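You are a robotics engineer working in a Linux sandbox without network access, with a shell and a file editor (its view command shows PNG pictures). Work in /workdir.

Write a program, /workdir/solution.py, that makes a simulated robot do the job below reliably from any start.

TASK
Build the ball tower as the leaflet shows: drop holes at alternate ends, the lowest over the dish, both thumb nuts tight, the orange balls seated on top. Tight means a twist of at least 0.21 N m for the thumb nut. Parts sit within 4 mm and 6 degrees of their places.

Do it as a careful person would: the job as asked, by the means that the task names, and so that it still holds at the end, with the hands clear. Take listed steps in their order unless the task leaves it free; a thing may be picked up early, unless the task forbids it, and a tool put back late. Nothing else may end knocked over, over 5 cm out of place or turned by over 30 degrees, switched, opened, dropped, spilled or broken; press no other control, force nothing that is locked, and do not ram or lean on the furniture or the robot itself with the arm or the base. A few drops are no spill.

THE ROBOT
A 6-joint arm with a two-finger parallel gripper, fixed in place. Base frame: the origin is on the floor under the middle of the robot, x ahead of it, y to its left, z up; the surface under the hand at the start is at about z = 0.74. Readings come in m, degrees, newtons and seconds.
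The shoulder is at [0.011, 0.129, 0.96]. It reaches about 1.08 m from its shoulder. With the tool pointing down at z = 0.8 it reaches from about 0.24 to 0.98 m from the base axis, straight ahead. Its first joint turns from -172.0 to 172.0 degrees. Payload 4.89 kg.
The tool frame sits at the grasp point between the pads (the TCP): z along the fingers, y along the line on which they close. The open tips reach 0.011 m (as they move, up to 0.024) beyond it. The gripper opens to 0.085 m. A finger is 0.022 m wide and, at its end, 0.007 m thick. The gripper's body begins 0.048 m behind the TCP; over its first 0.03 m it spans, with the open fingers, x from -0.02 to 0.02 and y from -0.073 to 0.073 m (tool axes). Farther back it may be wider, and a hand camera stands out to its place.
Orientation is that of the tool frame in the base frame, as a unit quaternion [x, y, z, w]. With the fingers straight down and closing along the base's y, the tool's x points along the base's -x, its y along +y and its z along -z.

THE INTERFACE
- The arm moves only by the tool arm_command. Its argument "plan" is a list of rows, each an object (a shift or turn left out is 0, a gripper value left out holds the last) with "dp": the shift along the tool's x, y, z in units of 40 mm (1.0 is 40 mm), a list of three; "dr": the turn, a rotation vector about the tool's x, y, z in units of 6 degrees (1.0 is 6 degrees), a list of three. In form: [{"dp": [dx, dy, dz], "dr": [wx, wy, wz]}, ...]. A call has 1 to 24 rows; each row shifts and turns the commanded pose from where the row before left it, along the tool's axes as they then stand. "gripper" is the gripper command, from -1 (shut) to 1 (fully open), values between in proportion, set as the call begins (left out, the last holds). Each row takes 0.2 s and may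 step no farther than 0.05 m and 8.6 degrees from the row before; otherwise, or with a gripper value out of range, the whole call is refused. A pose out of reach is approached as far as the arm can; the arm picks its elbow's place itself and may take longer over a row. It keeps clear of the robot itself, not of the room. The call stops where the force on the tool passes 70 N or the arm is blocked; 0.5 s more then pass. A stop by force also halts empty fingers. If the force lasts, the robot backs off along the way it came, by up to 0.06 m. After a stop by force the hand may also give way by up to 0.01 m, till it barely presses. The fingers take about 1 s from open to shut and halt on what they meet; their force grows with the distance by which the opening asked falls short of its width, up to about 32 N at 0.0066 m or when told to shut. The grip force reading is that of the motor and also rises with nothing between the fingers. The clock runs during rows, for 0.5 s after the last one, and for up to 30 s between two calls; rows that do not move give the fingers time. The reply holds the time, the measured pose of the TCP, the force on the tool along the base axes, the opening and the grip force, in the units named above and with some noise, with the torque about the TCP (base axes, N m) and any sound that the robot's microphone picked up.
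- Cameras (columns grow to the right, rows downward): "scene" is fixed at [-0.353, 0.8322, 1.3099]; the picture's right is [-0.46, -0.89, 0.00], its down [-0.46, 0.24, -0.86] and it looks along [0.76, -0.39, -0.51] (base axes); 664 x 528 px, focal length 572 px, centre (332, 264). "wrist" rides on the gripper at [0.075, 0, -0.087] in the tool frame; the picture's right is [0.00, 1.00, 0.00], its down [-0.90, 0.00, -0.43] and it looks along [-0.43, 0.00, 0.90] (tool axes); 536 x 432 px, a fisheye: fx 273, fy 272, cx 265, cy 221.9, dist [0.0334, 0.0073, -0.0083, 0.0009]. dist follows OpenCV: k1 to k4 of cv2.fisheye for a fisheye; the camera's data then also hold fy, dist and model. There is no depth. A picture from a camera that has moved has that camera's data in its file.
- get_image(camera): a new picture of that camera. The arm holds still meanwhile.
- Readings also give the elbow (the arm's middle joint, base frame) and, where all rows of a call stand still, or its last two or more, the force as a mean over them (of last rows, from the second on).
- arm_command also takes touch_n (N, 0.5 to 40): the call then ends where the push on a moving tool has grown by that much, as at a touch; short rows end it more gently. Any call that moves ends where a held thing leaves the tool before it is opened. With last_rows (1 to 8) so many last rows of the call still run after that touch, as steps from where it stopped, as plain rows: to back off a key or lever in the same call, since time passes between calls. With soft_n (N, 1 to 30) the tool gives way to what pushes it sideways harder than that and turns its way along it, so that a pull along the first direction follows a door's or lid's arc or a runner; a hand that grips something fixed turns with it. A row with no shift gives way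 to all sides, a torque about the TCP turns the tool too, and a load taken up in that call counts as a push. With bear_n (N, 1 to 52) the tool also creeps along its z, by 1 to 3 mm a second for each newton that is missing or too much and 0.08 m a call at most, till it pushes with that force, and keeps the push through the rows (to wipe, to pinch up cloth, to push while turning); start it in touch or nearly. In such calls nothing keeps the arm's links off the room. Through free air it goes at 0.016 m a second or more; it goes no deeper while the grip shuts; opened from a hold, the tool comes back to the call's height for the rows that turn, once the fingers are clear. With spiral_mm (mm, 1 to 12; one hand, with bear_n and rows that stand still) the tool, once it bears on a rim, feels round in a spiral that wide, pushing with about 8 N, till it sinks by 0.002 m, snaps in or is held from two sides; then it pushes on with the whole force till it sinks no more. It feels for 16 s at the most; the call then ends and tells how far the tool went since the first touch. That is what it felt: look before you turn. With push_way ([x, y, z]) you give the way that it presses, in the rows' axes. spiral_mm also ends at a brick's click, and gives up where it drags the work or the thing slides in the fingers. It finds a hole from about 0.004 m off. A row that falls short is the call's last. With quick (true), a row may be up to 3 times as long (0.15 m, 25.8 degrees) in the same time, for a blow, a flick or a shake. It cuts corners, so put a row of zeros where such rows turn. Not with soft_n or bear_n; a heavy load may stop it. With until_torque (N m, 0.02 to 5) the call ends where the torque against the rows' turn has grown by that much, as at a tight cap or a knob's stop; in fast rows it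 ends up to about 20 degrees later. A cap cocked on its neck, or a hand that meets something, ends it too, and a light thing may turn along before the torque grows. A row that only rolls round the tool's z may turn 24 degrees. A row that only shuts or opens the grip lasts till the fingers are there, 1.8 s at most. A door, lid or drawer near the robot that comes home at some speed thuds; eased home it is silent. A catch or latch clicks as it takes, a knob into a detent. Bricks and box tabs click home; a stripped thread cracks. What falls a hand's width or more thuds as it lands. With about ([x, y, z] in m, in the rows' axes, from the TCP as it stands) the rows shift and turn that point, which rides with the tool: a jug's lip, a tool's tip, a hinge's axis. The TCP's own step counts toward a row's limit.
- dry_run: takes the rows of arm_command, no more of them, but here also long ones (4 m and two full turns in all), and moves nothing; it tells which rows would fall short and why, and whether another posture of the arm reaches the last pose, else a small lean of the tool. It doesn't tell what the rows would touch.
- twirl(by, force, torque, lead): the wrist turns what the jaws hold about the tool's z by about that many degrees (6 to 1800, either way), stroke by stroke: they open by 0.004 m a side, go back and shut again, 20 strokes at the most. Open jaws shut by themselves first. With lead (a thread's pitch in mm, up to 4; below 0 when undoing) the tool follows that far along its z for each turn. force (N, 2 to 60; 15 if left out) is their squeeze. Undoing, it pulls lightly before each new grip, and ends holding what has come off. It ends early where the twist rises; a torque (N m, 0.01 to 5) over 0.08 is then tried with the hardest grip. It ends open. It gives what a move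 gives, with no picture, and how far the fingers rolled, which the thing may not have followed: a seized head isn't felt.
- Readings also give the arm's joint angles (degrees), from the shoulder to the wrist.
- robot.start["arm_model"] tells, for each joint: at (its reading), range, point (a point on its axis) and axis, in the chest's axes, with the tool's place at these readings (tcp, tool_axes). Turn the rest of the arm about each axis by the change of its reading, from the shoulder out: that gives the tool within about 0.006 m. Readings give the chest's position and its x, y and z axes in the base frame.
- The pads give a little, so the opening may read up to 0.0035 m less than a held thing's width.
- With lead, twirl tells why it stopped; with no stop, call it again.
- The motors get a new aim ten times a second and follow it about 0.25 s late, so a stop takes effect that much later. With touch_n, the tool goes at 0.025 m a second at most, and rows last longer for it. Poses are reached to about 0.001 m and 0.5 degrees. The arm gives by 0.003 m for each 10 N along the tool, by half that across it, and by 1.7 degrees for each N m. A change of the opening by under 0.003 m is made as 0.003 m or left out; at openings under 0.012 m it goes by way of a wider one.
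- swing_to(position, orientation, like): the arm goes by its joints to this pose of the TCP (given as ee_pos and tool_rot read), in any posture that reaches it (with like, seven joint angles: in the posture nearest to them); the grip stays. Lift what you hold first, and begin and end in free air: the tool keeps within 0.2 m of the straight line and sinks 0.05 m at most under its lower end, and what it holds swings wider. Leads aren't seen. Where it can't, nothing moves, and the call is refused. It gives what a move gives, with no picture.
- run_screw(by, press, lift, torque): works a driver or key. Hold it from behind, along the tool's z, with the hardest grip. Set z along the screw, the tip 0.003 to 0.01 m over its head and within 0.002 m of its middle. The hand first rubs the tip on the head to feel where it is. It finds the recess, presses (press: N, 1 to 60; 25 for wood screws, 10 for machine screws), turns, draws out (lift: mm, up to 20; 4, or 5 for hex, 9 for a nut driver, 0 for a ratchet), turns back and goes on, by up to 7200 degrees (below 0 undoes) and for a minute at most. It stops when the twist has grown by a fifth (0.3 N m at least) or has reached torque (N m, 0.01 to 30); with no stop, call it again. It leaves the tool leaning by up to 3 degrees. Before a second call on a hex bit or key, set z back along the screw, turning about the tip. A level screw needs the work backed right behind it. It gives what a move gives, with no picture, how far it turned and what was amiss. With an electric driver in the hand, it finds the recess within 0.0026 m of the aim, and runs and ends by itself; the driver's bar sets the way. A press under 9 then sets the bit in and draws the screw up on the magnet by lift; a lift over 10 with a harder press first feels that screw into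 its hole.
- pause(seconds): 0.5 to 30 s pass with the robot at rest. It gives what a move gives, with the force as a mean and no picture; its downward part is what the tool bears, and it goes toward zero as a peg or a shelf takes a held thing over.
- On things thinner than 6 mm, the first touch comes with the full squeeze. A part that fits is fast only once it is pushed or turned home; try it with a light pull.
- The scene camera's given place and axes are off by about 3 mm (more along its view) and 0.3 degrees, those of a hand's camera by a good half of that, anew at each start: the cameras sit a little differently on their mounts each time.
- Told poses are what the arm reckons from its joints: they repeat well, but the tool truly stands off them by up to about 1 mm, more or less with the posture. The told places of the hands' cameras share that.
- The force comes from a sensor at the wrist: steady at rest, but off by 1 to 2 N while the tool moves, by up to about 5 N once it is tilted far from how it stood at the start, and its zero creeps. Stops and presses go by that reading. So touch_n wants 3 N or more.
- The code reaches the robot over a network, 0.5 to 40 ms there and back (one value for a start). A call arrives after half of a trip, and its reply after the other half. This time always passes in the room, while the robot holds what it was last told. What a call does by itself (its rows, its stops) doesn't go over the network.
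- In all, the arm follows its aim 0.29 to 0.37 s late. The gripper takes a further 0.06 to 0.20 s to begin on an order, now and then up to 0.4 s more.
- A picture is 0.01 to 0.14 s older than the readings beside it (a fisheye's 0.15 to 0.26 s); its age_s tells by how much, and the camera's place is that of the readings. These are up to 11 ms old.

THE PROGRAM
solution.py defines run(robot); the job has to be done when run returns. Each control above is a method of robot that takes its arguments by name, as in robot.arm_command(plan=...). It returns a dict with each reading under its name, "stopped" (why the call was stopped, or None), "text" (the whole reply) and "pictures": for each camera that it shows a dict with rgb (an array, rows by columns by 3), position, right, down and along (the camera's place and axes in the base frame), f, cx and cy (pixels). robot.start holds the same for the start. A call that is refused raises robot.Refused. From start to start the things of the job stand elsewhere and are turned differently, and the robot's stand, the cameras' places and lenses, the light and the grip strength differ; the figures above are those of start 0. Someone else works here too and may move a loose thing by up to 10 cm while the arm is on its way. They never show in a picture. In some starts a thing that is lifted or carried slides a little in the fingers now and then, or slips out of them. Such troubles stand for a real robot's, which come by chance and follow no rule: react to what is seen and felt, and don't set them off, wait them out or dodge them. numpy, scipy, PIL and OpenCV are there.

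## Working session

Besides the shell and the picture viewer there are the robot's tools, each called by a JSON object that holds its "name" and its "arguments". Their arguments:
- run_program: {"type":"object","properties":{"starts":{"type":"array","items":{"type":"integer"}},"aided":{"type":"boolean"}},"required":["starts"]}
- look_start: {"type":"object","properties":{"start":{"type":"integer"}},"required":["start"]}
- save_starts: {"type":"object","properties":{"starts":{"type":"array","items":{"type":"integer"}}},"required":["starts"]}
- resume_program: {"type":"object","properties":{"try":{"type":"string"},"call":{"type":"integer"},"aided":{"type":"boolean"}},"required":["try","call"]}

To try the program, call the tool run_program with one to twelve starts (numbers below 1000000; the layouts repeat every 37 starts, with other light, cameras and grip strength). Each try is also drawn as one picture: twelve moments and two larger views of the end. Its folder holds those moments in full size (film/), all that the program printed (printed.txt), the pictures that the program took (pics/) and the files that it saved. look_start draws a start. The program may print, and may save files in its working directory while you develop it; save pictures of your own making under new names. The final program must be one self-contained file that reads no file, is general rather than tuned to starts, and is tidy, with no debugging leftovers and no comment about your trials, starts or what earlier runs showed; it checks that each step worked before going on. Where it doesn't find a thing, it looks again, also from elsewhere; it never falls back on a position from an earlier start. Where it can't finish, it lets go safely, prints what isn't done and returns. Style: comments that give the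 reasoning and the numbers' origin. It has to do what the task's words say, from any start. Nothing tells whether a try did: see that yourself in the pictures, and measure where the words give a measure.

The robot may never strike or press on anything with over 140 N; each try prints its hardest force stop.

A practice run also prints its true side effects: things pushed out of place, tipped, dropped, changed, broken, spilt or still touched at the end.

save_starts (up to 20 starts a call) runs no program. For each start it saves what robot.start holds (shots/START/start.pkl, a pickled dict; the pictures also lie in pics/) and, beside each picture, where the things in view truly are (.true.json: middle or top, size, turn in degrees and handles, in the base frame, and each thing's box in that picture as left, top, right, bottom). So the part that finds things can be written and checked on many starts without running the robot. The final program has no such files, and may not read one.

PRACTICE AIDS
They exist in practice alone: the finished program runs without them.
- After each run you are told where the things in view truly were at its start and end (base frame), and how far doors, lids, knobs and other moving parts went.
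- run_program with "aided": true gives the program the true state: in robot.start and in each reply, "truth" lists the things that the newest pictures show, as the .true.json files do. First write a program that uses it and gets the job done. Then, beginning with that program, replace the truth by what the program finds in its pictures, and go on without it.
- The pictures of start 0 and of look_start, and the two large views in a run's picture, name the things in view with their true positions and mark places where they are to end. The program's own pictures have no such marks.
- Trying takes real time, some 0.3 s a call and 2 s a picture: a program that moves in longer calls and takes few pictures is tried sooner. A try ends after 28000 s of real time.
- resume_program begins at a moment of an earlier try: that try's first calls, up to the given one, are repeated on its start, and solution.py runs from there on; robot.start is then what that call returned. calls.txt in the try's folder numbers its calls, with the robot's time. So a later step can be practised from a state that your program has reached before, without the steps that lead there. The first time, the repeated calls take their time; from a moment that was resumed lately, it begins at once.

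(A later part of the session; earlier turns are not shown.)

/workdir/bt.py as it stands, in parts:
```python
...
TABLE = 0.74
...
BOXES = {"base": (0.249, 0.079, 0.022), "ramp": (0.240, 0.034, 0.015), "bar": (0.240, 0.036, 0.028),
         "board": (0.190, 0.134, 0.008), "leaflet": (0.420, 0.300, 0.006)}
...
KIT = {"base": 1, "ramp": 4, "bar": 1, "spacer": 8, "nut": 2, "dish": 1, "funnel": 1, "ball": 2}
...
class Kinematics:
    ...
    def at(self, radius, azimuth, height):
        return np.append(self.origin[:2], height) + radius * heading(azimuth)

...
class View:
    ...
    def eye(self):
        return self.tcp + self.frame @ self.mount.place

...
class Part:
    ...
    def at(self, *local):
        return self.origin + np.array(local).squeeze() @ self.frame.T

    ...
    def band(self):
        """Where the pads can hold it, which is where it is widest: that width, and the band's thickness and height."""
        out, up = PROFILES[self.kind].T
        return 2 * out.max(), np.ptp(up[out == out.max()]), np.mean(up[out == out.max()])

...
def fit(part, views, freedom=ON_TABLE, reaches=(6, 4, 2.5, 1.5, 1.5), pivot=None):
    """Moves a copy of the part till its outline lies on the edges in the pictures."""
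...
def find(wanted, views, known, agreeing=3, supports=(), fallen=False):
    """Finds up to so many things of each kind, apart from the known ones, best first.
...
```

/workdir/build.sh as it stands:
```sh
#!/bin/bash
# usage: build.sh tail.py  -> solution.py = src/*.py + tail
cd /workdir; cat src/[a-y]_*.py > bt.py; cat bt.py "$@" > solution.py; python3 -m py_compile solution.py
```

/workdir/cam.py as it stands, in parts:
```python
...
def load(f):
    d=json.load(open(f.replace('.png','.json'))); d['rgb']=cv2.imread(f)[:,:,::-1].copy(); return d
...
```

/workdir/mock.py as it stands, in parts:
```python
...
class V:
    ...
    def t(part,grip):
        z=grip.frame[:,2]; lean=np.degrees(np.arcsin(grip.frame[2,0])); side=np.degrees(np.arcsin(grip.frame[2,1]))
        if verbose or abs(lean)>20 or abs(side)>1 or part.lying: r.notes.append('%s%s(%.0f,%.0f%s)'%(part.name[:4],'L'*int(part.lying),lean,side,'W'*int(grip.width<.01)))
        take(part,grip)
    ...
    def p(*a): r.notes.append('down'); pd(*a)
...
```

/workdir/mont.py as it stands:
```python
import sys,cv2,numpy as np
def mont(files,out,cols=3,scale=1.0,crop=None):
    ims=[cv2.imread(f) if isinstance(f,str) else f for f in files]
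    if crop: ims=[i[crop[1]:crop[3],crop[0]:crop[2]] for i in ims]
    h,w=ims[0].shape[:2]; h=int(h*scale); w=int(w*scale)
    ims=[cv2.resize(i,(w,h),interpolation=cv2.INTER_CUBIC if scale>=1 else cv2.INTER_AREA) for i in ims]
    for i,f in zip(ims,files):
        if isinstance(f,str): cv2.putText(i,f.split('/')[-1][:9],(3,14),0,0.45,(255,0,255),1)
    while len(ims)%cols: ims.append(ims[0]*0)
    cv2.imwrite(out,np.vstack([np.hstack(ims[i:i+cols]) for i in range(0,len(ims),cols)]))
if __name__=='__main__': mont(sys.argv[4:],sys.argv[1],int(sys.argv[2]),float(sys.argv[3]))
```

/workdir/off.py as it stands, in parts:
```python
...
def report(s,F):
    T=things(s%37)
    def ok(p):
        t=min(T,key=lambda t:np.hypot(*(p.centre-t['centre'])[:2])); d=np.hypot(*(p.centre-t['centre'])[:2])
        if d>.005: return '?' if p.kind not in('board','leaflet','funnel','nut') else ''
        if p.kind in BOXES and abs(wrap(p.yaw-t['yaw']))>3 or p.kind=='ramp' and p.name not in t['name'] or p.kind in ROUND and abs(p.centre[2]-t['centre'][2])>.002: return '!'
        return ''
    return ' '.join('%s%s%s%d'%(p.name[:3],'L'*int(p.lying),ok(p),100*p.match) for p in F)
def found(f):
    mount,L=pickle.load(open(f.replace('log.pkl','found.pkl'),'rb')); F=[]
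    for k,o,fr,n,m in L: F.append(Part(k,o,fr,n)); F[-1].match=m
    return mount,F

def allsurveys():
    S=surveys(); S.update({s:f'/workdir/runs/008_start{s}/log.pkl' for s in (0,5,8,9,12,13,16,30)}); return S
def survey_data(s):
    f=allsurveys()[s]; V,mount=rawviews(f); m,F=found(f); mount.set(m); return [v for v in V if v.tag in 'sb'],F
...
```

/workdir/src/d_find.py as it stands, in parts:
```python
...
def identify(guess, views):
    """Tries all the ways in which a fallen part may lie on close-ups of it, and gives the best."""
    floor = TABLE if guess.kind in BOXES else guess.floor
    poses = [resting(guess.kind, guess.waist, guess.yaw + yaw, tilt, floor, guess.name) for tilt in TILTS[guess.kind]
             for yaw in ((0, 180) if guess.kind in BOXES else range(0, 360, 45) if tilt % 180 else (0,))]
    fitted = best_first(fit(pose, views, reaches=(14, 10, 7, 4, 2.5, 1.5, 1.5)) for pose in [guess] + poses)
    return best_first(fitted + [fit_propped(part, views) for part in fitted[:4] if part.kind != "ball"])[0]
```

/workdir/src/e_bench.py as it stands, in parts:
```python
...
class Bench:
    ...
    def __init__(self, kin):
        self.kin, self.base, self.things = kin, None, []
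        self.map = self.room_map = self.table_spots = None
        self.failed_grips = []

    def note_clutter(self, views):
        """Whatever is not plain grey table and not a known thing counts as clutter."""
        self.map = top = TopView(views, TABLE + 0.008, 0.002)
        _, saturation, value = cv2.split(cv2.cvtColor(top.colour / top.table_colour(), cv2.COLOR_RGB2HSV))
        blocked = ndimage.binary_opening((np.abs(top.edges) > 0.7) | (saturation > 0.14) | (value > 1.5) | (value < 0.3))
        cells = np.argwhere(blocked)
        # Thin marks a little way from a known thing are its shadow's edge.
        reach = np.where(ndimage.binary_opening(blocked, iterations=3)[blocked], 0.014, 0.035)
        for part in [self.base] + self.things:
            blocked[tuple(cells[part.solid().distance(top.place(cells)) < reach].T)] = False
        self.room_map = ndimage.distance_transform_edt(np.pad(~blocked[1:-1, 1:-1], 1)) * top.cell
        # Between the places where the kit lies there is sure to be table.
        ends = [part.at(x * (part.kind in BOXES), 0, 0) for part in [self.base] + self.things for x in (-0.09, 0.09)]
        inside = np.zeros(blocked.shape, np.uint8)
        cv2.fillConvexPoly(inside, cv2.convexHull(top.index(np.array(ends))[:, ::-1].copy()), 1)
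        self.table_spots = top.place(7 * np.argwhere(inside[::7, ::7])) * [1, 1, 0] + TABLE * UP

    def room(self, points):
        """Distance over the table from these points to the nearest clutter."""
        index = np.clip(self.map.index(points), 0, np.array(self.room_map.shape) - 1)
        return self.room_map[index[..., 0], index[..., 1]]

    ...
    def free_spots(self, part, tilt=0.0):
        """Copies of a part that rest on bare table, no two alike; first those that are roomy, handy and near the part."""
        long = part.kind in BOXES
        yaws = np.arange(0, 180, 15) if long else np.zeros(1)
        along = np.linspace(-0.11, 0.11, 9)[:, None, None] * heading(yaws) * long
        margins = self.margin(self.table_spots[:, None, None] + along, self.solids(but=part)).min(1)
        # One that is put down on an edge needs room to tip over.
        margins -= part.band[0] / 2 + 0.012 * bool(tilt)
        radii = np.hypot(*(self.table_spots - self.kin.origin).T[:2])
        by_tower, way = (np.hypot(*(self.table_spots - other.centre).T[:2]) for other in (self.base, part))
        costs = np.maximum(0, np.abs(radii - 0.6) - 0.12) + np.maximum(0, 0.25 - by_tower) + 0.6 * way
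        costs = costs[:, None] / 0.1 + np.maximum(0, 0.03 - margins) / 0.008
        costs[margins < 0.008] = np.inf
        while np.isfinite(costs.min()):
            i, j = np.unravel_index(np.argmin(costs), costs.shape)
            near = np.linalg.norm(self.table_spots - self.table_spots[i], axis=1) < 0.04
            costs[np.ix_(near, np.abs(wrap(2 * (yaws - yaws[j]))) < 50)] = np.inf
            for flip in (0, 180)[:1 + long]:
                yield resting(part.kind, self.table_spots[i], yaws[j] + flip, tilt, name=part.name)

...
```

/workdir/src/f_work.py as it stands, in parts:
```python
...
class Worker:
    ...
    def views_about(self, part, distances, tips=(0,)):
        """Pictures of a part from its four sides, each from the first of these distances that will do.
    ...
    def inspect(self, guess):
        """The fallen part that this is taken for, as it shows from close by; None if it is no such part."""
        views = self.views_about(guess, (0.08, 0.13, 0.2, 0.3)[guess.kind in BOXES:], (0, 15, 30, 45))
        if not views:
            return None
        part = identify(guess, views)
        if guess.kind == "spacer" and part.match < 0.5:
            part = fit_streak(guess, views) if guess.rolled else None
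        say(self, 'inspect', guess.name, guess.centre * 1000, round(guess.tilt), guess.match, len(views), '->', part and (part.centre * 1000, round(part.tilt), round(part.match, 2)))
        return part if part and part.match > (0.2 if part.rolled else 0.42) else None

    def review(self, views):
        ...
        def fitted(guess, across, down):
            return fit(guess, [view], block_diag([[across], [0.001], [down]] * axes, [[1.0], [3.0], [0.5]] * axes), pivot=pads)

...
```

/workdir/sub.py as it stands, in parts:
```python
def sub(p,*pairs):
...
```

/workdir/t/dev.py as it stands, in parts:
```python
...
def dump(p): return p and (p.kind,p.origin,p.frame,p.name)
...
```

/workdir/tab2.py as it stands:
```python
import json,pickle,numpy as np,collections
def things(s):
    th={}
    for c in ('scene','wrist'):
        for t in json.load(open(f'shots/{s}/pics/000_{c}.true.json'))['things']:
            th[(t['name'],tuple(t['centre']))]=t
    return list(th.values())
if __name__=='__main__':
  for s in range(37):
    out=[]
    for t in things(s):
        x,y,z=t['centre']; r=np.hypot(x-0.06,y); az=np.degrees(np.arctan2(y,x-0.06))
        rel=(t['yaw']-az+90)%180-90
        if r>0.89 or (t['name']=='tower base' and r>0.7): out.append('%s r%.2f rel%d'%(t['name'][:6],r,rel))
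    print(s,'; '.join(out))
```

```bash
cd /workdir; python3 - <<'P'
from sub import sub
sub('src/e_bench.py',
("        self.failed_grips = []\n","        self.failed_grips, self.false_finds = [], []\n"),
("""        ends = [part.at(x * (part.kind in BOXES), 0, 0) for part in [self.base] + self.things for x in (-0.09, 0.09)]
""","""        leaflets = sorted((part for part in self.things if part.kind == "leaflet"), key=lambda part: np.linalg.norm(part.origin - self.base.origin))
        ends = [part.at(x * (part.kind in BOXES), 0, 0) for part in [self.base] + self.things for x in (-0.09, 0.09) if part not in leaflets[1:]]
"""),
("""        margins -= part.band[0] / 2 + 0.012 * bool(tilt)
""","""        margins -= part.band[0] / 2 + 0.012 * bool(tilt)
        roomy = 0.06 if tilt else 0.03
"""),
("np.maximum(0, 0.03 - margins) / 0.008","np.maximum(0, roomy - margins) / 0.008"),
)
sub('src/d_find.py',
("""    floor = TABLE if guess.kind in BOXES else guess.floor
""","""    if guess.kind == "ball":
        return fit(guess, views, 0.02 * np.eye(3, 6), (14, 10, 7, 4, 2.5, 1.5, 1.5))
    floor = TABLE if guess.kind in BOXES else guess.floor
"""),
(""" for part in fitted[:4] if part.kind != "ball"])[0]""",""" for part in fitted[:4]])[0]"""))
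sub('src/f_work.py',
("""        views = self.views_about(guess, (0.08, 0.13, 0.2, 0.3)[guess.kind in BOXES:], (0, 15, 30, 45))
""","""        if any(np.linalg.norm(guess.centre - other.centre) < 0.02 and guess.match < other.match + 0.15
               for other in self.bench.false_finds if other.kind == guess.kind):
            return None
        views = self.views_about(guess, (0.08, 0.13, 0.2, 0.3)[guess.kind in BOXES:], (0, 15, 30, 45))
"""),
("""        return part if part and part.match > (0.2 if part.rolled else 0.42) else None
""","""        if part and part.match > (0.2 if part.rolled else 0.42 if part.kind in BOXES else 0.31):
            return part
        if self.bench.room(guess.centre) < 0.012:
            self.bench.false_finds.append(guess)
        return None
"""))
P
cat > /tmp/a.py <<'P'
import sys; sys.path.insert(0,'/workdir')
import pickle,numpy as np
for i in (16,17,100,300):
    st=pickle.load(open('/workdir/runs/048_start39/view%03d.pkl'%i,'rb'))[4]
    b=st['base']; print(i,b and (b[1].round(3),np.degrees(np.arctan2(b[2][1,0],b[2][0,0]))), [(t[3][:3],t[1][:2].round(2)) for t in st['things'] if t[0]=='leaflet'])
P
python3 /tmp/a.py; ./build.sh t/dev.py t/e9.py; timeout 570 python3 mock.py > /tmp/mock_new.txt 2>&1; cut -c1-220 /tmp/mock_new.txt
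```

```text
16 (array([0.333, 0.382, 0.74 ]), np.float64(-105.96622648345645)) [('lea', array([0.49, 0.75]))]
17 (array([0.332, 0.381, 0.74 ]), np.float64(-105.99662660038372)) [('lea', array([0.49, 0.75]))]
100 (array([0.332, 0.381, 0.74 ]), np.float64(-105.99662660038372)) [('lea', array([0.49, 0.75]))]
300 (array([0.332, 0.38 , 0.74 ]), np.float64(-106.04388838481863)) [('lea', array([0.49, 0.75]))]
0 L0 ok 1060s cpu14 low 15 mean 195 rest 121 max 190 spacL(45,0) down
38 L1 ok 1074s cpu14 low 20 mean 234 rest 123 max 188 bar(0,-18) down
39 L2 ok 1047s cpu9 low 20 mean 179 rest 160 max 287 down ball(32,0)
40 L3 ok 1084s cpu12 low 17 mean 225 rest 129 max 180 nut(30,0) down
41 L4 ok 1099s cpu11 low 19 mean 243 rest 123 max 227 bar(9,24W) down nut(52,0) down
5 L5 ok 1068s cpu14 low 20 mean 176 rest 118 max 172 yell(0,21W) down spacL(-38,0) down bar(24,0)
43 L6 ok 1102s cpu16 low 21 mean 198 rest 126 max 239 red(0,9) down
44 L7 ok 1071s cpu10 low 18 mean 211 rest 144 max 216 spacL(45,0) down
8 L8 ok 1108s cpu15 low 22 mean 214 rest 135 max 260 spacL(45,0) down bar(17,30W) down nut(-26,0) down
9 L9 ok 1108s cpu19 low 20 mean 206 rest 117 max 223 red(0,-27W) down spacL(-38,0) down bar(-10,6) down
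Traceback (most recent call last):
  File "/workdir/mock.py", line 57, in <module>
    for s in (map(int,sys.argv[1:]) if sys.argv[1:] else sorted(allsurveys(),key=lambda s:s%37)): play(s)
                                                                                                  ~~~~^^^
  File "/workdir/mock.py", line 51, in play
    try: w.build(); res='ok'
         ~~~~~~~^^
  File "/workdir/bt.py", line 2105, in build
    self.build_in(place)
    ~~~~~~~~~~~~~^^^^^^^
  File "/workdir/bt.py", line 2089, in build_in
    self.add(place)
    ~~~~~~~~^^^^^^^
  File "/workdir/mock.py", line 47, in a
    def a(place): w.now=place.name[:4]; add(place)
                                        ~~~^^^^^^^
  File "/workdir/bt.py", line 2010, in add
    {"spacer": self.add_threaded, "ramp": self.add_threaded, "bar": self.add_threaded,
    ~~~~~~~~~~~~~~~~~~~~~~~~~~~~~~~~~~~~~~~~~~~~~~~~~~~~~~~~~~~~~~~~~~~~~~~~~~~~~~~~~~
  File "/workdir/bt.py", line 1932, in add_threaded
    self.thread(self.fetch(place, rise))
                ~~~~~~~~~~^^^^^^^^^^^^^
  File "/workdir/bt.py", line 1800, in fetch
    parts = sorted(self.loose(place.name), key=lambda part: (part.lying, self.kin.polar(part.origin)[0]))
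                   ~~~~~~~~~~^^^^^^^^^^^^
  File "/workdir/bt.py", line 1613, in loose
    self.review(self.sweep(rings))
    ~~~~~~~~~~~^^^^^^^^^^^^^^^^^^^
  File "/workdir/bt.py", line 1592, in review
    seen_in = [view for view in steepest(past_tower, part.centre) if unit(view.eye - part.centre)[2] > 0.85]
                                ~~~~~~~~^^^^^^^^^^^^^^^^^^^^^^^^^
  File "/workdir/bt.py", line 968, in steepest
    showing = [view for view in views if view.shows(view.project(point))]
                                         ^^^^^^^^^^
AttributeError: 'V' object has no attribute 'shows'
```

```bash
cd /workdir; cat off.py | head -70; cat t/r1.py
```

```text
import pickle,glob
from bt import *
from tab2 import things
from mont import mont
np.set_printoptions(precision=2,suppress=True,linewidth=200)
KIND={'tow':'base','cat':'dish','met':'spacer','red':'ramp','yel':'ramp','gre':'ramp','blu':'ramp','top':'bar','ora':'ball'}
def truth_parts(s):
    out=[]
    for t in things(s%37):
        k=KIND[t['name'][:3]]; c=np.array(t['centre'])
        if t['tilt']>45: continue
        z=TABLE if t['foot_top_z'][0]<0.743 else t['foot_top_z'][0]
        out.append(Part(k,[c[0],c[1],z],turn([0,0,t['yaw']]),t['name'].split()[0] if k=='ramp' else k))
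    return out
def loadviews(s,run='008'):
    log,t=pickle.load(open(f'runs/{run}_start{s}/log.pkl','rb')); mount=Mount(); V=[]
    for tag,pic,p,F,gap in log:
        v=View(pic,p,gap,mount); v.tag=tag; V.append(v)
    return V,mount,t
def draw(view,parts,k=3,box=None,mask=False):
    im=view.data['rgb'][:,:,::-1].copy()
    if mask: im[view.free==0]=im[view.free==0]//2+np.array([90,0,60],np.uint8)
    im=cv2.resize(im,None,fx=k,fy=k,interpolation=cv2.INTER_CUBIC)
    for p in parts:
        rows=p.outline((view.eye-p.origin)@p.frame)
        for u in view.project(p.at(rows[:,:3])): cv2.circle(im,tuple(np.int32((u+.5)*k*8-4)),8,(255,255,0),-1,cv2.LINE_AA,3)
    if box is not None:
        c=(view.project(np.array(box[0]))+.5)*k; im=cv2.getRectSubPix(im,(box[1],box[2]),(float(c[0]),float(c[1])))
    return im
def near_views(part,V,maxang=40):
    out=[]
    for v in V:
        d=v.eye-part.origin
        if np.degrees(np.arctan2(np.hypot(*d[:2]),d[2]))<maxang and v.shows(v.project(part.origin)): out.append(v)
    return out
def calviews(s,tags='sb'):
    V,mount,_=loadviews(s); mount.set(pickle.load(open('/tmp/mounts.pkl','rb'))[s])
    return [v for v in V if v.tag in tags]
def fitdims(make,x0,items,scale,reaches=(4,2.5,2,1.5,1.5,1.5,1.5)):
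    """make(x)-> outline fn; items: (part, views); parts refit on the table"""
    x=np.array(x0,float); parts=[Part('tmp',p.origin,p.frame) for p,_ in items]; n=len(x)
    for reach in reaches:
        N=np.eye(n+3*len(parts))*.3; R=np.zeros(len(N)); ms=[]
        for i,(p,(_,W)) in enumerate(zip(parts,items)):
            idx=np.r_[:n,n+3*i:n+3*i+3]
            for v in W:
                def px(xx,pp):
                    return v.project(pp.at(make(xx)((v.eye-p.origin)@p.frame)[:,:3]))
                OUTLINES['tmp']=make(x); rows=make(x)((v.eye-p.origin)@p.frame)
                e=find_edges(p,v,reach)
                if not len(e[0]): continue
                sel=[np.argmin(np.linalg.norm(rows[:,:3]-q,axis=1)) for q in e[0]]
                p0=px(x,p); cols=[px(x+1e-3*scale*d,p) for d in np.eye(n)]+[px(x,p.moved(1e-3*w)) for w in ON_TABLE]
                if any(c.shape!=p0.shape for c in cols): continue
                w=edge_weights(e,reach); J=np.column_stack([np.sum((c-p0)[sel]*e[1],1)/1e-3 for c in cols])*w[:,None]; r=np.sum((p0[sel]-e[2])*e[1],1)*w
                N[np.ix_(idx,idx)]+=J.T@J; R[idx]+=J.T@r
        d=-np.linalg.solve(N,R); x+=d[:n]*scale; parts=[p.moved(d[n+3*i:n+3*i+3]@ON_TABLE) for i,p in enumerate(parts)]
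    OUTLINES['tmp']=make(x)
    return x,parts,np.array([match(p,W) for p,(_,W) in zip(parts,items)])
def surveys():
    out={}
    for f in sorted(glob.glob('/workdir/runs/0[14][12]_start*/log.pkl')): out[int(f.split('start')[1].split('/')[0])]=f
    return out
def rawviews(f):
    log,_=pickle.load(open(f,'rb')); mount=Mount(log[0][1],log[0][2],log[0][3]); V=[]
    for tag,pic,p,F,gap in log:
        v=View(pic,p,gap,mount); v.tag=tag; V.append(v)
    return V,mount
def report(s,F):
    T=things(s%37)
"""regression: the survey's last find on all saved surveys"""
import sys,time,os; sys.path.insert(0,'/workdir')
from off import *
def data(key):
    if isinstance(key,int): V,F=survey_data(key); return V,[p for p in F if p.kind=='base'][0],key
    n=int(re.search(r'survey.*v(\d+)',open(f'runs/{key}/printed.txt').read()).group(1))+1
    V=[runview(key,i) for i in range(n)]; last=runview(key,n)
    for v in V: v.mount=last.mount
    return V,last.base,int(key.split('start')[1])
import re
def keys(): return sorted(allsurveys())+[f.split('/')[1] for f in sorted(glob.glob('runs/0[4-9]*/printed.txt')) if re.search(r'^survey.*v\d+',open(f).read(),re.M) and os.path.exists(f.replace('printed.txt','view020.pkl'))]
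if __name__=='__main__':
    K=keys()[int(sys.argv[1])::2] if sys.argv[1] in '01' else [int(a) if a.isdigit() else a for a in sys.argv[1:]]
    for key in K:
        V,base,s=data(key); t=time.time(); W={**KIT,'base':0,'leaflet':2,'board':1}; F=find(W,V,[base])
        miss={k:n-sum(p.kind==k for p in F) for k,n in W.items() if n!=sum(p.kind==k for p in F)}
        rep=report(s,F).split(); print(key,'%.0fs'%(time.time()-t),miss or '',*[r for r in rep if '?' in r and 'bal' not in r or '!' in r or int(re.search(r'\d+',r).group())<60],end=' | ',flush=True)
```

```bash
cd /workdir; sed -n 70,140p off.py; cat > /tmp/a.py <<'P'
import sys; sys.path.insert(0,'/workdir')
from off import *
import collections
A=allsurveys()
for s in sorted(A,key=lambda s:s%37):
    m,L=pickle.load(open(A[s].replace('log.pkl','found.pkl'),'rb'))
    c=collections.Counter(l[0] for l in L); print(s,s%37,{k:n-c[k] for k,n in KIT.items() if n!=c[k]},c['leaflet'],end=' | ')
P
python3 /tmp/a.py
```

```text
    T=things(s%37)
    def ok(p):
        t=min(T,key=lambda t:np.hypot(*(p.centre-t['centre'])[:2])); d=np.hypot(*(p.centre-t['centre'])[:2])
        if d>.005: return '?' if p.kind not in('board','leaflet','funnel','nut') else ''
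        if p.kind in BOXES and abs(wrap(p.yaw-t['yaw']))>3 or p.kind=='ramp' and p.name not in t['name'] or p.kind in ROUND and abs(p.centre[2]-t['centre'][2])>.002: return '!'
        return ''
    return ' '.join('%s%s%s%d'%(p.name[:3],'L'*int(p.lying),ok(p),100*p.match) for p in F)
def found(f):
    mount,L=pickle.load(open(f.replace('log.pkl','found.pkl'),'rb')); F=[]
    for k,o,fr,n,m in L: F.append(Part(k,o,fr,n)); F[-1].match=m
    return mount,F

def allsurveys():
    S=surveys(); S.update({s:f'/workdir/runs/008_start{s}/log.pkl' for s in (0,5,8,9,12,13,16,30)}); return S
def survey_data(s):
    f=allsurveys()[s]; V,mount=rawviews(f); m,F=found(f); mount.set(m); return [v for v in V if v.tag in 'sb'],F
def runview(run,i):
    pic,p,F,gap,st=pickle.load(open(sorted(glob.glob(f'/workdir/runs/{run}*/view%03d.pkl'%i),key=len)[0],'rb')); m=st['mount']; pic['rgb']=cv2.imdecode(pic['rgb'],1)
    M=Mount.__new__(Mount); M.told_place,M.told_axes=m[1:]; M.set(m[0]); v=View(pic,p,gap,M); v.st=st
    v.held=st['held'] and Part(*st['held']).carried(p,F); v.base=st['base'] and Tower(Part(*st['base'])); v.things=[Part(*d) for d in st['things']]
    if v.base: v.base.built=leaflet_places()[:st['built']]
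    v.gap=gap; return v
def dots(im,view,P,k,col=(0,255,255)):
    for u in view.project(np.reshape(P,(-1,3))): cv2.circle(im,tuple(np.int32((u+.5)*k*8-4)),8,col,-1,cv2.LINE_AA,3)
def crop(im,view,P,k,w,h):
    c=(view.project(np.array(P))+.5)*k; return cv2.getRectSubPix(im,(w,h),(float(c[0]),float(c[1])))
0 0 {} 1 | 38 1 {} 1 | 39 2 {} 1 | 40 3 {} 1 | 41 4 {} 1 | 5 5 {} 2 | 43 6 {} 1 | 44 7 {} 2 | 8 8 {} 1 | 9 9 {} 1 | 47 10 {'spacer': 1} 1 | 84 10 {} 2 | 48 11 {} 1 | 12 12 {} 2 | 13 13 {} 1 | 51 14 {'spacer': 1} 1 | 52 15 {} 1 | 16 16 {} 1 | 54 17 {} 2 | 55 18 {} 2 | 56 19 {} 1 | 57 20 {} 2 | 58 21 {} 1 | 59 22 {} 1 | 60 23 {} 1 | 61 24 {} 1 | 62 25 {} 1 | 63 26 {} 2 | 64 27 {} 2 | 65 28 {} 2 | 66 29 {} 2 | 30 30 {} 2 | 68 31 {} 2 | 69 32 {} 1 | 70 33 {} 1 | 71 34 {} 1 | 72 35 {} 1 | 73 36 {} 2 | 
```

```bash
cd /workdir; cat > /tmp/a.py <<'P'
import sys; sys.path.insert(0,'/workdir')
from off import *
A=allsurveys()
for s in (47,51):
    V,F=survey_data(s); base=[p for p in F if p.kind=='base'][0]
    F=[base]+find({**KIT,'base':0,'leaflet':2,'board':1},V,[base]); f=A[s].replace('log.pkl','found.pkl'); m,_=pickle.load(open(f,'rb'))
    pickle.dump((m,[(p.kind,p.origin,p.frame,p.name,p.match) for p in F]),open(f,'wb')); print(s,report(s,F))
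P
python3 /tmp/a.py; (python3 mock.py 47 48 12 13 51 52 16 54 55 56 57 58 59 > /tmp/m1.txt 2>&1 &) ; timeout 560 python3 mock.py 60 61 62 63 64 65 66 30 68 69 70 71 72 73 > /tmp/m2.txt 2>&1; sleep 5; cut -c1-200 /tmp/m1.txt /tmp/m2.txt
```

```text
47 bas79 lea80 boa60 blu92 red88 yel84 gre78 bar87 fun85 dis71 nut87 nut86 bal84 bal?83 spa75 spa69 spa68 spa67 spa67 spa64 spa64 spa63
51 bas80 lea85 boa94 red90 yel87 gre85 blu83 bar91 fun85 dis89 nut88 nut81 bal92 bal?90 spa89 spa89 spa87 spa85 spa84 spa83 spa82 spa80
47 L10 ok 1062s cpu13 low 17 mean 218 rest 143 max 221 bar(0,9W) down
48 L11 ok 1117s cpu15 low 18 mean 210 rest 134 max 238 yell(9,24W) down spacL(-32,0) down
12 L12 ok 1118s cpu15 low 17 mean 275 rest 112 max 170 base [-43.62  -5.77  -0.     0.     0.     0.  ] 0.007711630617800357 0.8621657297749402 base 0.0 [0. 0. 0.] bar(0,18W) down
13 L13 ok 1045s cpu12 low 20 mean 196 rest 126 max 241 down
51 L14 ok 1059s cpu13 low 20 mean 182 rest 134 max 216 down
52 L15 ok 1079s cpu13 low 19 mean 210 rest 119 max 188 bar(19,15W) down nut(30,0) down
16 L16 ok 1190s cpu18 low 20 mean 217 rest 104 max 172 base [-33.54 -28.48  -0.     0.     0.     0.  ] 0.02312759754704398 0.8564813093940951 base 0.0 [0. 0. 0.] spacL(-38,0) down blue(0,30W) down ba
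54 L17 ok 1066s cpu11 low 20 mean 192 rest 134 max 238 nut(30,0) down
55 L18 ok 1059s cpu11 low 19 mean 220 rest 138 max 207 down
56 L19 ok 1046s cpu10 low 12 mean 145 rest 190 max 314 down
57 L20 ok 1062s cpu11 low 19 mean 208 rest 126 max 238 dish(-24,0) bar(-32,0) down
58 L21 ok 1112s cpu14 low 19 mean 192 rest 127 max 215 spac(24,0) bar(-19,18) down
59 L22 ok 1098s cpu15 low 20 mean 208 rest 120 max 192 yell(-10,9W) down nut(45,0) down
60 L23 ok 1148s cpu17 low 19 mean 194 rest 138 max 241 yell(0,9W) down bar(24,36W) down funn(-48,0)
61 L24 ok 1044s cpu16 low 16 mean 238 rest 153 max 200 red(-20,-3) down
62 L25 ok 1059s cpu12 low 14 mean 206 rest 145 max 233 spac(-32,0) down
63 L26 ok 1101s cpu17 low 22 mean 205 rest 110 max 175 yell(0,15W) down spacL(-38,0) down nut(30,0) down
64 L27 ok 1109s cpu18 low 15 mean 340 rest 126 max 237 yell(-10,9) down blue(-32,0) bar(38,-15) down
65 L28 ok 1096s cpu17 low 17 mean 220 rest 133 max 266 yell(0,9W) down spacL(52,0) down
66 L29 ok 1062s cpu12 low 21 mean 213 rest 121 max 192 down
30 L30 ok 1081s cpu13 low 18 mean 200 rest 126 max 198 yell(0,24W) down
68 L31 ok 1029s cpu8 low 14 mean 197 rest 156 max 226 bar(24,0)
69 L32 ok 1047s cpu11 low 17 mean 241 rest 126 max 245 bar(10,12W) down
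70 L33 ok 1055s cpu9 low 19 mean 240 rest 128 max 179 bar(24,0) down
71 L34 ok 1111s cpu15 low 15 mean 221 rest 142 max 247 blue(-8,33W) down bar(40,0) down
72 L35 ok 1047s cpu11 low 16 mean 235 rest 132 max 210 down
73 L36 ok 1063s cpu13 low 19 mean 213 rest 124 max 183 bar(-32,0) down
```

```bash
cd /workdir; ./build.sh t/dev.py t/e9.py; tail -12 solution.py
```

```text
        s.start={**s0,**robot.start,'pictures':s0['pictures']}
    def __getattr__(s,k): return getattr(s.r,k)

def run(robot):
    w=logged(Builder(robot)); t0=time.process_time()
    try:
        w.survey(); say(w,'survey',w.mount.error*[1e3,1e3,1e3,1,1,1],' '.join('%s%s%d'%(p.name[:3],'L'*int(p.lying),100*p.match) for p in w.bench.things))
        w.build(); res='DONE'
    except Failed as e:
        res='FAILED %s'%e; say(w,res); w.look()
    w.withdraw()
    print(' '*3000); print(res,'cpu %.0f'%(time.process_time()-t0))
```

{"name": "run_program", "arguments": {"starts": [13,51,52,54,55,56,57,58], "aided": true}}

```text
start 13: the program ran to its end; ended at 1685 s after 655 calls; force stops 0; side effects: none; picture: runs/050_start13/film.png
truly, at the start (base frame, m): tower base middle [0.43, -0.424, 0.851], turned -134.0 degrees; catch dish middle [0.764, -0.307, 0.748], turned -71.0 degrees; metal spacer middle [0.571, -0.446, 0.752], turned -153.0 degrees; metal spacer middle [0.468, -0.267, 0.752], turned -37.0 degrees; red tower ramp middle [0.149, -0.481, 0.747], turned 69.0 degrees; metal spacer middle [0.804, -0.255, 0.752], turned -11.0 degrees; metal spacer middle [0.545, -0.504, 0.752], turned 109.0 degrees; yellow tower ramp middle [0.331, -0.743, 0.747], turned -134.0 degrees; metal spacer middle [0.534, -0.202, 0.752], turned -40.0 degrees; metal spacer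 middle [0.612, -0.489, 0.752], turned 4.0 degrees; green tower ramp middle [0.201, -0.614, 0.747], turned 59.0 degrees; metal spacer middle [0.422, -0.292, 0.752], turned -93.0 degrees; metal spacer middle [0.604, -0.682, 0.752], turned -138.0 degrees; blue tower ramp middle [0.252, -0.708, 0.747], turned 52.0 degrees; top bar middle [0.411, -0.806, 0.754], turned -129.0 degrees; orange ball middle [0.748, -0.149, 0.749], turned -42.0 degrees
truly, at the end (base frame, m): tower base middle [0.429, -0.424, 0.851], turned -134.0 degrees; catch dish middle [0.382, -0.473, 0.769], turned -41.0 degrees; metal spacer middle [0.353, -0.501, 0.812], turned 174.0 degrees; metal spacer middle [0.354, -0.5, 0.773], turned -49.0 degrees; red tower ramp middle [0.429, -0.423, 0.792], turned -134.0 degrees; metal spacer middle [0.505, -0.346, 0.89], turned -18.0 degrees; metal spacer middle [0.505, -0.346, 0.851], turned 133.0 degrees; yellow tower ramp middle [0.429, -0.424, 0.831], turned 45.0 degrees; metal spacer middle [0.504, -0.346, 0.812], turned -6.0 degrees; metal spacer middle [0.354, -0.501, 0.851], turned -17.0 degrees; green tower ramp middle [0.43, -0.424, 0.87], turned -134.0 degrees; metal spacer middle [0.505, -0.347, 0.773], turned -37.0 degrees; metal spacer middle [0.354, -0.501, 0.89], turned -91.0 degrees; blue tower ramp middle [0.429, -0.424, 0.909], turned 46.0 degrees; top bar middle [0.43, -0.424, 0.931], turned -134.0 degrees; orange ball middle [0.473, -0.379, 0.951], turned -146.0 degrees
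                                                                                                                                                                                                                                                                                                                                                                                                                                                                                                                                                                                                                                                                                                                                                                                                                                                                                                                                                                                                                                                                                                                                                                                                                                                                                                                                                                                                                                                                                                                                                                                                                                                                                                                                                                                                                                                                                                                                                                                                                                                                                                                                                                                                                                                                                                                                                                                                                                                                                                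                                                                                       
DONE cpu 76

start 51: the program ran to its end; ended at 1002 s after 572 calls; force stops 0; side effects: none; picture: runs/050_start51/film.png
truly, at the start (base frame, m): tower base middle [0.505, 0.371, 0.851], turned -45.0 degrees; catch dish middle [0.352, 0.752, 0.748], turned 72.0 degrees; metal spacer middle [0.306, 0.551, 0.76], turned 11.0 degrees; metal spacer middle [0.371, 0.643, 0.752], turned 57.0 degrees; red tower ramp middle [0.393, 0.197, 0.747], turned -12.0 degrees; metal spacer middle [0.336, 0.417, 0.752], turned -145.0 degrees; metal spacer middle [0.447, 0.695, 0.752], turned 56.0 degrees; yellow tower ramp middle [0.806, 0.294, 0.747], turned -35.0 degrees; metal spacer middle [0.26, 0.398, 0.752], turned 6.0 degrees; metal spacer middle [0.497, 0.259, 0.752], turned 22.0 degrees; green tower ramp middle [0.688, 0.132, 0.747], turned 171.0 degrees; metal spacer middle [0.297, 0.349, 0.752], turned -88.0 degrees; metal spacer middle [0.285, 0.499, 0.76], turned 125.0 degrees; blue tower ramp middle [0.767, 0.229, 0.747], turned 134.0 degrees; top bar middle [0.844, 0.481, 0.754], turned -66.0 degrees; orange ball middle [0.177, 0.534, 0.749], turned -107.0 degrees
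truly, at the end (base frame, m): tower base middle [0.622, 0.358, 0.851], turned -107.0 degrees; catch dish middle [0.603, 0.293, 0.769], turned 27.0 degrees; metal spacer middle [0.592, 0.254, 0.851], turned -112.0 degrees; metal spacer middle [0.653, 0.461, 0.89], turned -36.0 degrees; red tower ramp middle [0.623, 0.358, 0.792], turned -107.0 degrees; metal spacer middle [0.654, 0.461, 0.812], turned 120.0 degrees; metal spacer middle [0.644, 0.189, 0.752], turned -9.0 degrees; yellow tower ramp middle [0.623, 0.358, 0.831], turned 73.0 degrees; metal spacer middle [0.592, 0.254, 0.773], turned -69.0 degrees; metal spacer middle [0.592, 0.254, 0.812], turned -27.0 degrees; green tower ramp middle [0.623, 0.358, 0.87], turned -107.0 degrees; metal spacer middle [0.653, 0.461, 0.773], turned -141.0 degrees; metal spacer middle [0.654, 0.461, 0.851], turned 16.0 degrees; blue tower ramp middle [0.767, 0.229, 0.747], turned 134.0 degrees; top bar middle [0.844, 0.481, 0.754], turned -66.0 degrees; orange ball middle [0.177, 0.534, 0.749], turned -107.0 degrees
                                                                                                                                                                                                                                                                                                                                                                                                                                                                                                                                                                                                                                                                                                                                                                                                                                                                                                                                                                                                                                                                                                                                                                                                                                                                                                                                                                          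                                                                                                                                                                                                                                                                                                                                                                                                                                                                                                                                                                                                                                                                                                                                                                                                                                                                                                                                                                                                                                                                                                                                                                    
FAILED the tower's base is nowhere to be seen cpu 50

start 52: the program ran to its end; ended at 1681 s after 556 calls; force stops 0; side effects: none; picture: runs/050_start52/film.png
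truly, at the start (base frame, m): tower base middle [0.607, 0.287, 0.851], turned 33.0 degrees; catch dish middle [0.445, 0.74, 0.748], turned 140.0 degrees; metal spacer middle [0.336, 0.643, 0.76], turned 100.0 degrees; metal spacer middle [0.514, 0.514, 0.752], turned -98.0 degrees; red tower ramp middle [0.696, 0.202, 0.747], turned -136.0 degrees; metal spacer middle [0.612, 0.423, 0.752], turned 16.0 degrees; metal spacer middle [0.394, 0.374, 0.752], turned -78.0 degrees; yellow tower ramp middle [0.922, 0.333, 0.747], turned -50.0 degrees; metal spacer middle [0.453, 0.397, 0.752], turned 133.0 degrees; metal spacer middle [0.544, 0.727, 0.752], turned 112.0 degrees; green tower ramp middle [0.693, 0.085, 0.747], turned 36.0 degrees; metal spacer middle [0.477, 0.449, 0.752], turned -158.0 degrees; metal spacer middle [0.571, 0.439, 0.752], turned -14.0 degrees; blue tower ramp middle [0.885, 0.264, 0.747], turned 142.0 degrees; top bar middle [0.924, 0.48, 0.754], turned 125.0 degrees; orange ball middle [0.258, 0.665, 0.749], turned 116.0 degrees
truly, at the end (base frame, m): tower base middle [0.607, 0.288, 0.851], turned 33.0 degrees; catch dish middle [0.664, 0.324, 0.769], turned -27.0 degrees; metal spacer middle [0.517, 0.23, 0.89], turned 53.0 degrees; metal spacer middle [0.516, 0.23, 0.851], turned -96.0 degrees; red tower ramp middle [0.608, 0.288, 0.792], turned 33.0 degrees; metal spacer middle [0.699, 0.346, 0.851], turned 18.0 degrees; metal spacer middle [0.516, 0.229, 0.773], turned -94.0 degrees; yellow tower ramp middle [0.607, 0.288, 0.831], turned -148.0 degrees; metal spacer middle [0.698, 0.346, 0.773], turned 104.0 degrees; metal spacer middle [0.698, 0.346, 0.89], turned 82.0 degrees; green tower ramp middle [0.607, 0.287, 0.87],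 turned 33.0 degrees; metal spacer middle [0.517, 0.229, 0.812], turned -173.0 degrees; metal spacer middle [0.698, 0.346, 0.812], turned -25.0 degrees; blue tower ramp middle [0.608, 0.288, 0.909], turned -148.0 degrees; top bar middle [0.607, 0.287, 0.931], turned 32.0 degrees; orange ball middle [0.555, 0.254, 0.951], turned 89.0 degrees
                                                                                                                                                                                                                                                                                                                                                                                                                                                                                                                                                                                                                                                                                                                                                                                                                                                                                                                                                                                                                                                                                                                                                                                                                                                                                                                                                                                                                                                                                                                                                                                                                                                                                                                                                                                                                                                                                                                                                                                                                                                                                                                                         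                                                                                                                                                                                                                                                                                                                                                                                                                                              
DONE cpu 52

start 54: the program ran to its end; ended at 1518 s after 591 calls; force stops 0; side effects: none; picture: runs/050_start54/film.png
truly, at the start (base frame, m): tower base middle [0.449, 0.397, 0.851], turned -139.0 degrees; catch dish middle [0.357, 0.706, 0.748], turned 47.0 degrees; metal spacer middle [0.426, 0.652, 0.752], turned -39.0 degrees; metal spacer middle [0.285, 0.672, 0.752], turned 63.0 degrees; red tower ramp middle [0.751, 0.113, 0.747], turned -48.0 degrees; metal spacer middle [0.499, 0.31, 0.752], turned 179.0 degrees; metal spacer middle [0.549, 0.348, 0.752], turned -109.0 degrees; yellow tower ramp middle [0.535, 0.191, 0.747], turned -139.0 degrees; metal spacer middle [0.367, 0.452, 0.76], turned 41.0 degrees; metal spacer middle [0.628, 0.382, 0.752], turned -5.0 degrees; green tower ramp middle [0.641, 0.029, 0.747], turned 119.0 degrees; metal spacer middle [0.54, 0.561, 0.752], turned 110.0 degrees; metal spacer middle [0.399, 0.498, 0.76], turned 162.0 degrees; blue tower ramp middle [0.768, 0.24, 0.747], turned 134.0 degrees; top bar middle [0.921, 0.253, 0.754], turned -19.0 degrees; orange ball middle [0.177, 0.53, 0.749], turned 128.0 degrees
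truly, at the end (base frame, m): tower base middle [0.449, 0.398, 0.851], turned -140.0 degrees; catch dish middle [0.397, 0.354, 0.769], turned -27.0 degrees; metal spacer middle [0.366, 0.328, 0.89], turned -50.0 degrees; metal spacer middle [0.367, 0.328, 0.851], turned 1.0 degrees; red tower ramp middle [0.449, 0.398, 0.792], turned -140.0 degrees; metal spacer middle [0.531, 0.467, 0.773], turned -162.0 degrees; metal spacer middle [0.532, 0.468, 0.812], turned -37.0 degrees; yellow tower ramp middle [0.449, 0.398, 0.831], turned 40.0 degrees; metal spacer middle [0.366, 0.328, 0.773], turned 32.0 degrees; metal spacer middle [0.532, 0.468, 0.851], turned 19.0 degrees; green tower ramp middle [0.449, 0.399, 0.87], turned -140.0 degrees; metal spacer middle [0.531, 0.468, 0.89], turned 110.0 degrees; metal spacer middle [0.367, 0.328, 0.812], turned 132.0 degrees; blue tower ramp middle [0.448, 0.398, 0.909], turned 40.0 degrees; top bar middle [0.449, 0.398, 0.931], turned -140.0 degrees; orange ball middle [0.496, 0.438, 0.951], turned 108.0 degrees
                                                                                                                                                                                                                                                                                                                                                                                                                                                                                                                                                                                                                                                                                                                                                                                                                                                                                                                                                                                                                                                                                                                                                                                                                                                                                                                                                                              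                                                                                                                                                                                                                                                                                                                                                                                                                                                                                                                                                                                                                                                                                                                                                                                                                                                                                                                                                                                                                                                                                                                                                                                                         
DONE cpu 54

start 55: the program ran to its end; ended at 1391 s after 522 calls; force stops 0; side effects: none; picture: runs/050_start55/film.png
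truly, at the start (base frame, m): tower base middle [0.373, 0.299, 0.851], turned 49.0 degrees; catch dish middle [0.305, 0.758, 0.748], turned -49.0 degrees; metal spacer middle [0.385, 0.643, 0.752], turned 166.0 degrees; metal spacer middle [0.298, 0.389, 0.752], turned -51.0 degrees; red tower ramp middle [0.654, 0.203, 0.747], turned -45.0 degrees; metal spacer middle [0.169, 0.535, 0.752], turned 83.0 degrees; metal spacer middle [0.212, 0.72, 0.752], turned 85.0 degrees; yellow tower ramp middle [0.931, 0.258, 0.747], turned -124.0 degrees; metal spacer middle [0.45, 0.461, 0.752], turned -163.0 degrees; metal spacer middle [0.414, 0.544, 0.752], turned 140.0 degrees; green tower ramp middle [0.488, 0.088, 0.747], turned -78.0 degrees; metal spacer middle [0.338, 0.442, 0.752], turned -63.0 degrees; metal spacer middle [0.298, 0.879, 0.752], turned 138.0 degrees; blue tower ramp middle [0.59, 0.428, 0.747], turned 138.0 degrees; top bar middle [0.884, 0.386, 0.754], turned 19.0 degrees; orange ball middle [0.215, 0.608, 0.755], turned 135.0 degrees
truly, at the end (base frame, m): tower base middle [0.373, 0.299, 0.851], turned 49.0 degrees; catch dish middle [0.417, 0.349, 0.769], turned -105.0 degrees; metal spacer middle [0.444, 0.379, 0.851], turned 141.0 degrees; metal spacer middle [0.301, 0.218, 0.773], turned -98.0 degrees; red tower ramp middle [0.373, 0.299, 0.792], turned 49.0 degrees; metal spacer middle [0.302, 0.218, 0.812], turned 41.0 degrees; metal spacer middle [0.301, 0.217, 0.89], turned 32.0 degrees; yellow tower ramp middle [0.373, 0.299, 0.831], turned -131.0 degrees; metal spacer middle [0.444, 0.379, 0.812], turned -126.0 degrees; metal spacer middle [0.301, 0.217, 0.851], turned 85.0 degrees; green tower ramp middle [0.373, 0.299, 0.87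], turned 49.0 degrees; metal spacer middle [0.444, 0.38, 0.773], turned -55.0 degrees; metal spacer middle [0.444, 0.379, 0.89], turned 129.0 degrees; blue tower ramp middle [0.373, 0.299, 0.909], turned -131.0 degrees; top bar middle [0.373, 0.299, 0.931], turned 49.0 degrees; orange ball middle [0.332, 0.252, 0.951], turned -180.0 degrees
                                                                                                                                                                                                                                                                                                                                                                                                                                                                                                                                                                                                                                                                                                                                                                                                                                                                                                                                                                                                                                                                                                                                                                                                                                                                                                                                                                                                                                                                                                                                                                                                                                                                                                                                                                                                                                                                                                                                                                                                                                                                                                                                        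                                                                                                                                                                                                                                                                                                                                                                                                                                               
DONE cpu 44

start 56: the program ran to its end; ended at 1420 s after 532 calls; force stops 0; side effects: none; picture: runs/050_start56/film.png
truly, at the start (base frame, m): tower base middle [0.479, 0.278, 0.851], turned -117.0 degrees; catch dish middle [0.419, 0.639, 0.748], turned 44.0 degrees; metal spacer middle [0.371, 0.352, 0.752], turned -173.0 degrees; metal spacer middle [0.478, 0.497, 0.752], turned 162.0 degrees; red tower ramp middle [0.717, 0.186, 0.747], turned -44.0 degrees; metal spacer middle [0.218, 0.363, 0.752], turned -130.0 degrees; metal spacer middle [0.341, 0.403, 0.752], turned -13.0 degrees; yellow tower ramp middle [0.843, 0.242, 0.747], turned -45.0 degrees; metal spacer middle [0.295, 0.277, 0.752], turned -2.0 degrees; metal spacer middle [0.194, 0.694, 0.752], turned -150.0 degrees; green tower ramp middle [0.608, 0.076, 0.747], turned 141.0 degrees; metal spacer middle [0.441, 0.479, 0.752], turned 126.0 degrees; metal spacer middle [0.44, 0.391, 0.752], turned -111.0 degrees; blue tower ramp middle [0.786, 0.198, 0.747], turned 133.0 degrees; top bar middle [0.854, 0.364, 0.754], turned 136.0 degrees; orange ball middle [0.107, 0.487, 0.749], turned 24.0 degrees
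truly, at the end (base frame, m): tower base middle [0.477, 0.28, 0.851], turned -118.0 degrees; catch dish middle [0.446, 0.22, 0.769], turned 105.0 degrees; metal spacer middle [0.529, 0.375, 0.812], turned -170.0 degrees; metal spacer middle [0.528, 0.374, 0.89], turned 142.0 degrees; red tower ramp middle [0.478, 0.28, 0.792], turned -118.0 degrees; metal spacer middle [0.426, 0.185, 0.773], turned -136.0 degrees; metal spacer middle [0.426, 0.185, 0.812], turned -97.0 degrees; yellow tower ramp middle [0.477, 0.279, 0.831], turned 61.0 degrees; metal spacer middle [0.529, 0.375, 0.773], turned 53.0 degrees; metal spacer middle [0.425, 0.184, 0.89], turned 131.0 degrees; green tower ramp middle [0.477, 0.28, 0.87], turned -119.0 degrees; metal spacer middle [0.426, 0.185, 0.851], turned 69.0 degrees; metal spacer middle [0.528, 0.374, 0.851], turned -174.0 degrees; blue tower ramp middle [0.477, 0.279, 0.909], turned 62.0 degrees; top bar middle [0.477, 0.279, 0.93], turned -118.0 degrees; orange ball middle [0.507, 0.334, 0.951], turned 11.0 degrees
                                                                                                                                                                                                                                                                                                                                                                                                                                                                                                                                                                                                                                                                                                                                                                                                                                                                                                                                                                                                                                                                                                                                                                                                                                                                                                                                                                                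                                                                                                                                                                                                                                                                                                                                                                                                                                                                                                                                                                                                                                                                                                                                                                                                                                                                                                                                                                                                                                                                                                                                                                                                       
DONE cpu 44

start 57: the program ran to its end; ended at 1343 s after 503 calls; force stops 0; side effects: none; picture: runs/050_start57/film.png
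truly, at the start (base frame, m): tower base middle [0.531, 0.406, 0.851], turned 81.0 degrees; catch dish middle [0.399, 0.843, 0.748], turned 81.0 degrees; metal spacer middle [0.452, 0.575, 0.76], turned 146.0 degrees; metal spacer middle [0.465, 0.824, 0.752], turned -13.0 degrees; red tower ramp middle [0.805, 0.237, 0.747], turned -41.0 degrees; metal spacer middle [0.62, 0.656, 0.752], turned -25.0 degrees; metal spacer middle [0.33, 0.772, 0.752], turned -98.0 degrees; yellow tower ramp middle [0.881, 0.358, 0.747], turned -47.0 degrees; metal spacer middle [0.291, 0.493, 0.752], turned 144.0 degrees; metal spacer middle [0.385, 0.449, 0.752], turned -56.0 degrees; green tower ramp middle [0.657, 0.189, 0.747], turned -18.0 degrees; metal spacer middle [0.236, 0.682, 0.752], turned 107.0 degrees; metal spacer middle [0.41, 0.666, 0.76], turned 21.0 degrees; blue tower ramp middle [0.812, 0.317, 0.747], turned 133.0 degrees; top bar middle [1.039, 0.387, 0.754], turned 179.0 degrees; orange ball middle [0.314, 0.562, 0.749], turned 44.0 degrees
truly, at the end (base frame, m): tower base middle [0.53, 0.406, 0.851], turned 81.0 degrees; catch dish middle [0.542, 0.473, 0.769], turned 148.0 degrees; metal spacer middle [0.513, 0.299, 0.812], turned 94.0 degrees; metal spacer middle [0.547, 0.513, 0.89], turned -33.0 degrees; red tower ramp middle [0.531, 0.406, 0.792], turned 81.0 degrees; metal spacer middle [0.513, 0.299, 0.89], turned -47.0 degrees; metal spacer middle [0.547, 0.513, 0.851], turned -166.0 degrees; yellow tower ramp middle [0.531, 0.407, 0.831], turned -99.0 degrees; metal spacer middle [0.513, 0.299, 0.773], turned 89.0 degrees; metal spacer middle [0.547, 0.514, 0.773], turned -64.0 degrees; green tower ramp middle [0.531, 0.406, 0.87], turned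 81.0 degrees; metal spacer middle [0.547, 0.513, 0.812], turned 77.0 degrees; metal spacer middle [0.513, 0.3, 0.851], turned -6.0 degrees; blue tower ramp middle [0.531, 0.407, 0.909], turned -99.0 degrees; top bar middle [0.53, 0.406, 0.931], turned 81.0 degrees; orange ball middle [0.527, 0.385, 0.951], turned 65.0 degrees
                                                                                                                                                                                                                                                                                                                                                                                                                                                                                                                                                                                                                                                                                                                                                                                                                                                                                                                                                                                                                                                                                                                                                                                                                                                                                                                                                                                                                                                                                                                                                                                                                                                                                                                                                                                                                                                                                                                                                                                                                                                                                                                                                       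                                                                                                                                                                                                                                                                                                                                                                                                                                
DONE cpu 41

start 58: the program ran to its end; ended at 1819 s after 716 calls; force stops 0; side effects: none; picture: runs/050_start58/film.png
truly, at the start (base frame, m): tower base middle [0.576, 0.441, 0.851], turned -45.0 degrees; catch dish middle [0.454, 0.784, 0.748], turned 21.0 degrees; metal spacer middle [0.202, 0.536, 0.752], turned 168.0 degrees; metal spacer middle [0.742, 0.524, 0.752], turned -126.0 degrees; red tower ramp middle [0.791, 0.254, 0.747], turned -44.0 degrees; metal spacer middle [0.358, 0.391, 0.752], turned -175.0 degrees; metal spacer middle [0.438, 0.468, 0.752], turned 120.0 degrees; yellow tower ramp middle [0.878, 0.381, 0.747], turned -48.0 degrees; metal spacer middle [0.311, 0.432, 0.752], turned 54.0 degrees; metal spacer middle [0.542, 0.367, 0.752], turned 117.0 degrees; green tower ramp middle [0.67, 0.157, 0.747], turned 165.0 degrees; metal spacer middle [0.658, 0.484, 0.752], turned -137.0 degrees; metal spacer middle [0.483, 0.329, 0.752], turned -148.0 degrees; blue tower ramp middle [0.77, 0.37, 0.747], turned -41.0 degrees; top bar middle [1.013, 0.454, 0.754], turned -31.0 degrees; orange ball middle [0.259, 0.585, 0.749], turned -178.0 degrees
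truly, at the end (base frame, m): tower base middle [0.576, 0.441, 0.851], turned -45.0 degrees; catch dish middle [0.624, 0.394, 0.769], turned -23.0 degrees; metal spacer middle [0.499, 0.518, 0.812], turned 153.0 degrees; metal spacer middle [0.499, 0.518, 0.89], turned -73.0 degrees; red tower ramp middle [0.576, 0.441, 0.792], turned -45.0 degrees; metal spacer middle [0.5, 0.518, 0.773], turned -162.0 degrees; metal spacer middle [0.652, 0.365, 0.812], turned 117.0 degrees; yellow tower ramp middle [0.576, 0.441, 0.831], turned 135.0 degrees; metal spacer middle [0.651, 0.364, 0.89], turned -9.0 degrees; metal spacer middle [0.499, 0.517, 0.851], turned 131.0 degrees; green tower ramp middle [0.575, 0.442, 0.87], turned -45.0 degrees; metal spacer middle [0.651, 0.364, 0.851], turned -128.0 degrees; metal spacer middle [0.651, 0.365, 0.773], turned -158.0 degrees; blue tower ramp middle [0.576, 0.441, 0.909], turned 135.0 degrees; top bar middle [0.576, 0.441, 0.931], turned -45.0 degrees; orange ball middle [0.532, 0.485, 0.951], turned 77.0 degrees
                                                                                                                                                                                                                                                                                                                                                                                                                                                                                                                                                                                                                                                                                                                                                                                                                                                                                                                                                                                                                                                                                                                                                                                                                                                                                                                                                                              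                                                                                                                                                                                                                                                                                                                                                                                                                                                                                                                                                                                                                                                                                                                                                                                                                                                                                                                                                                                                                                                                                                                                                                                                         
DONE cpu 97
```

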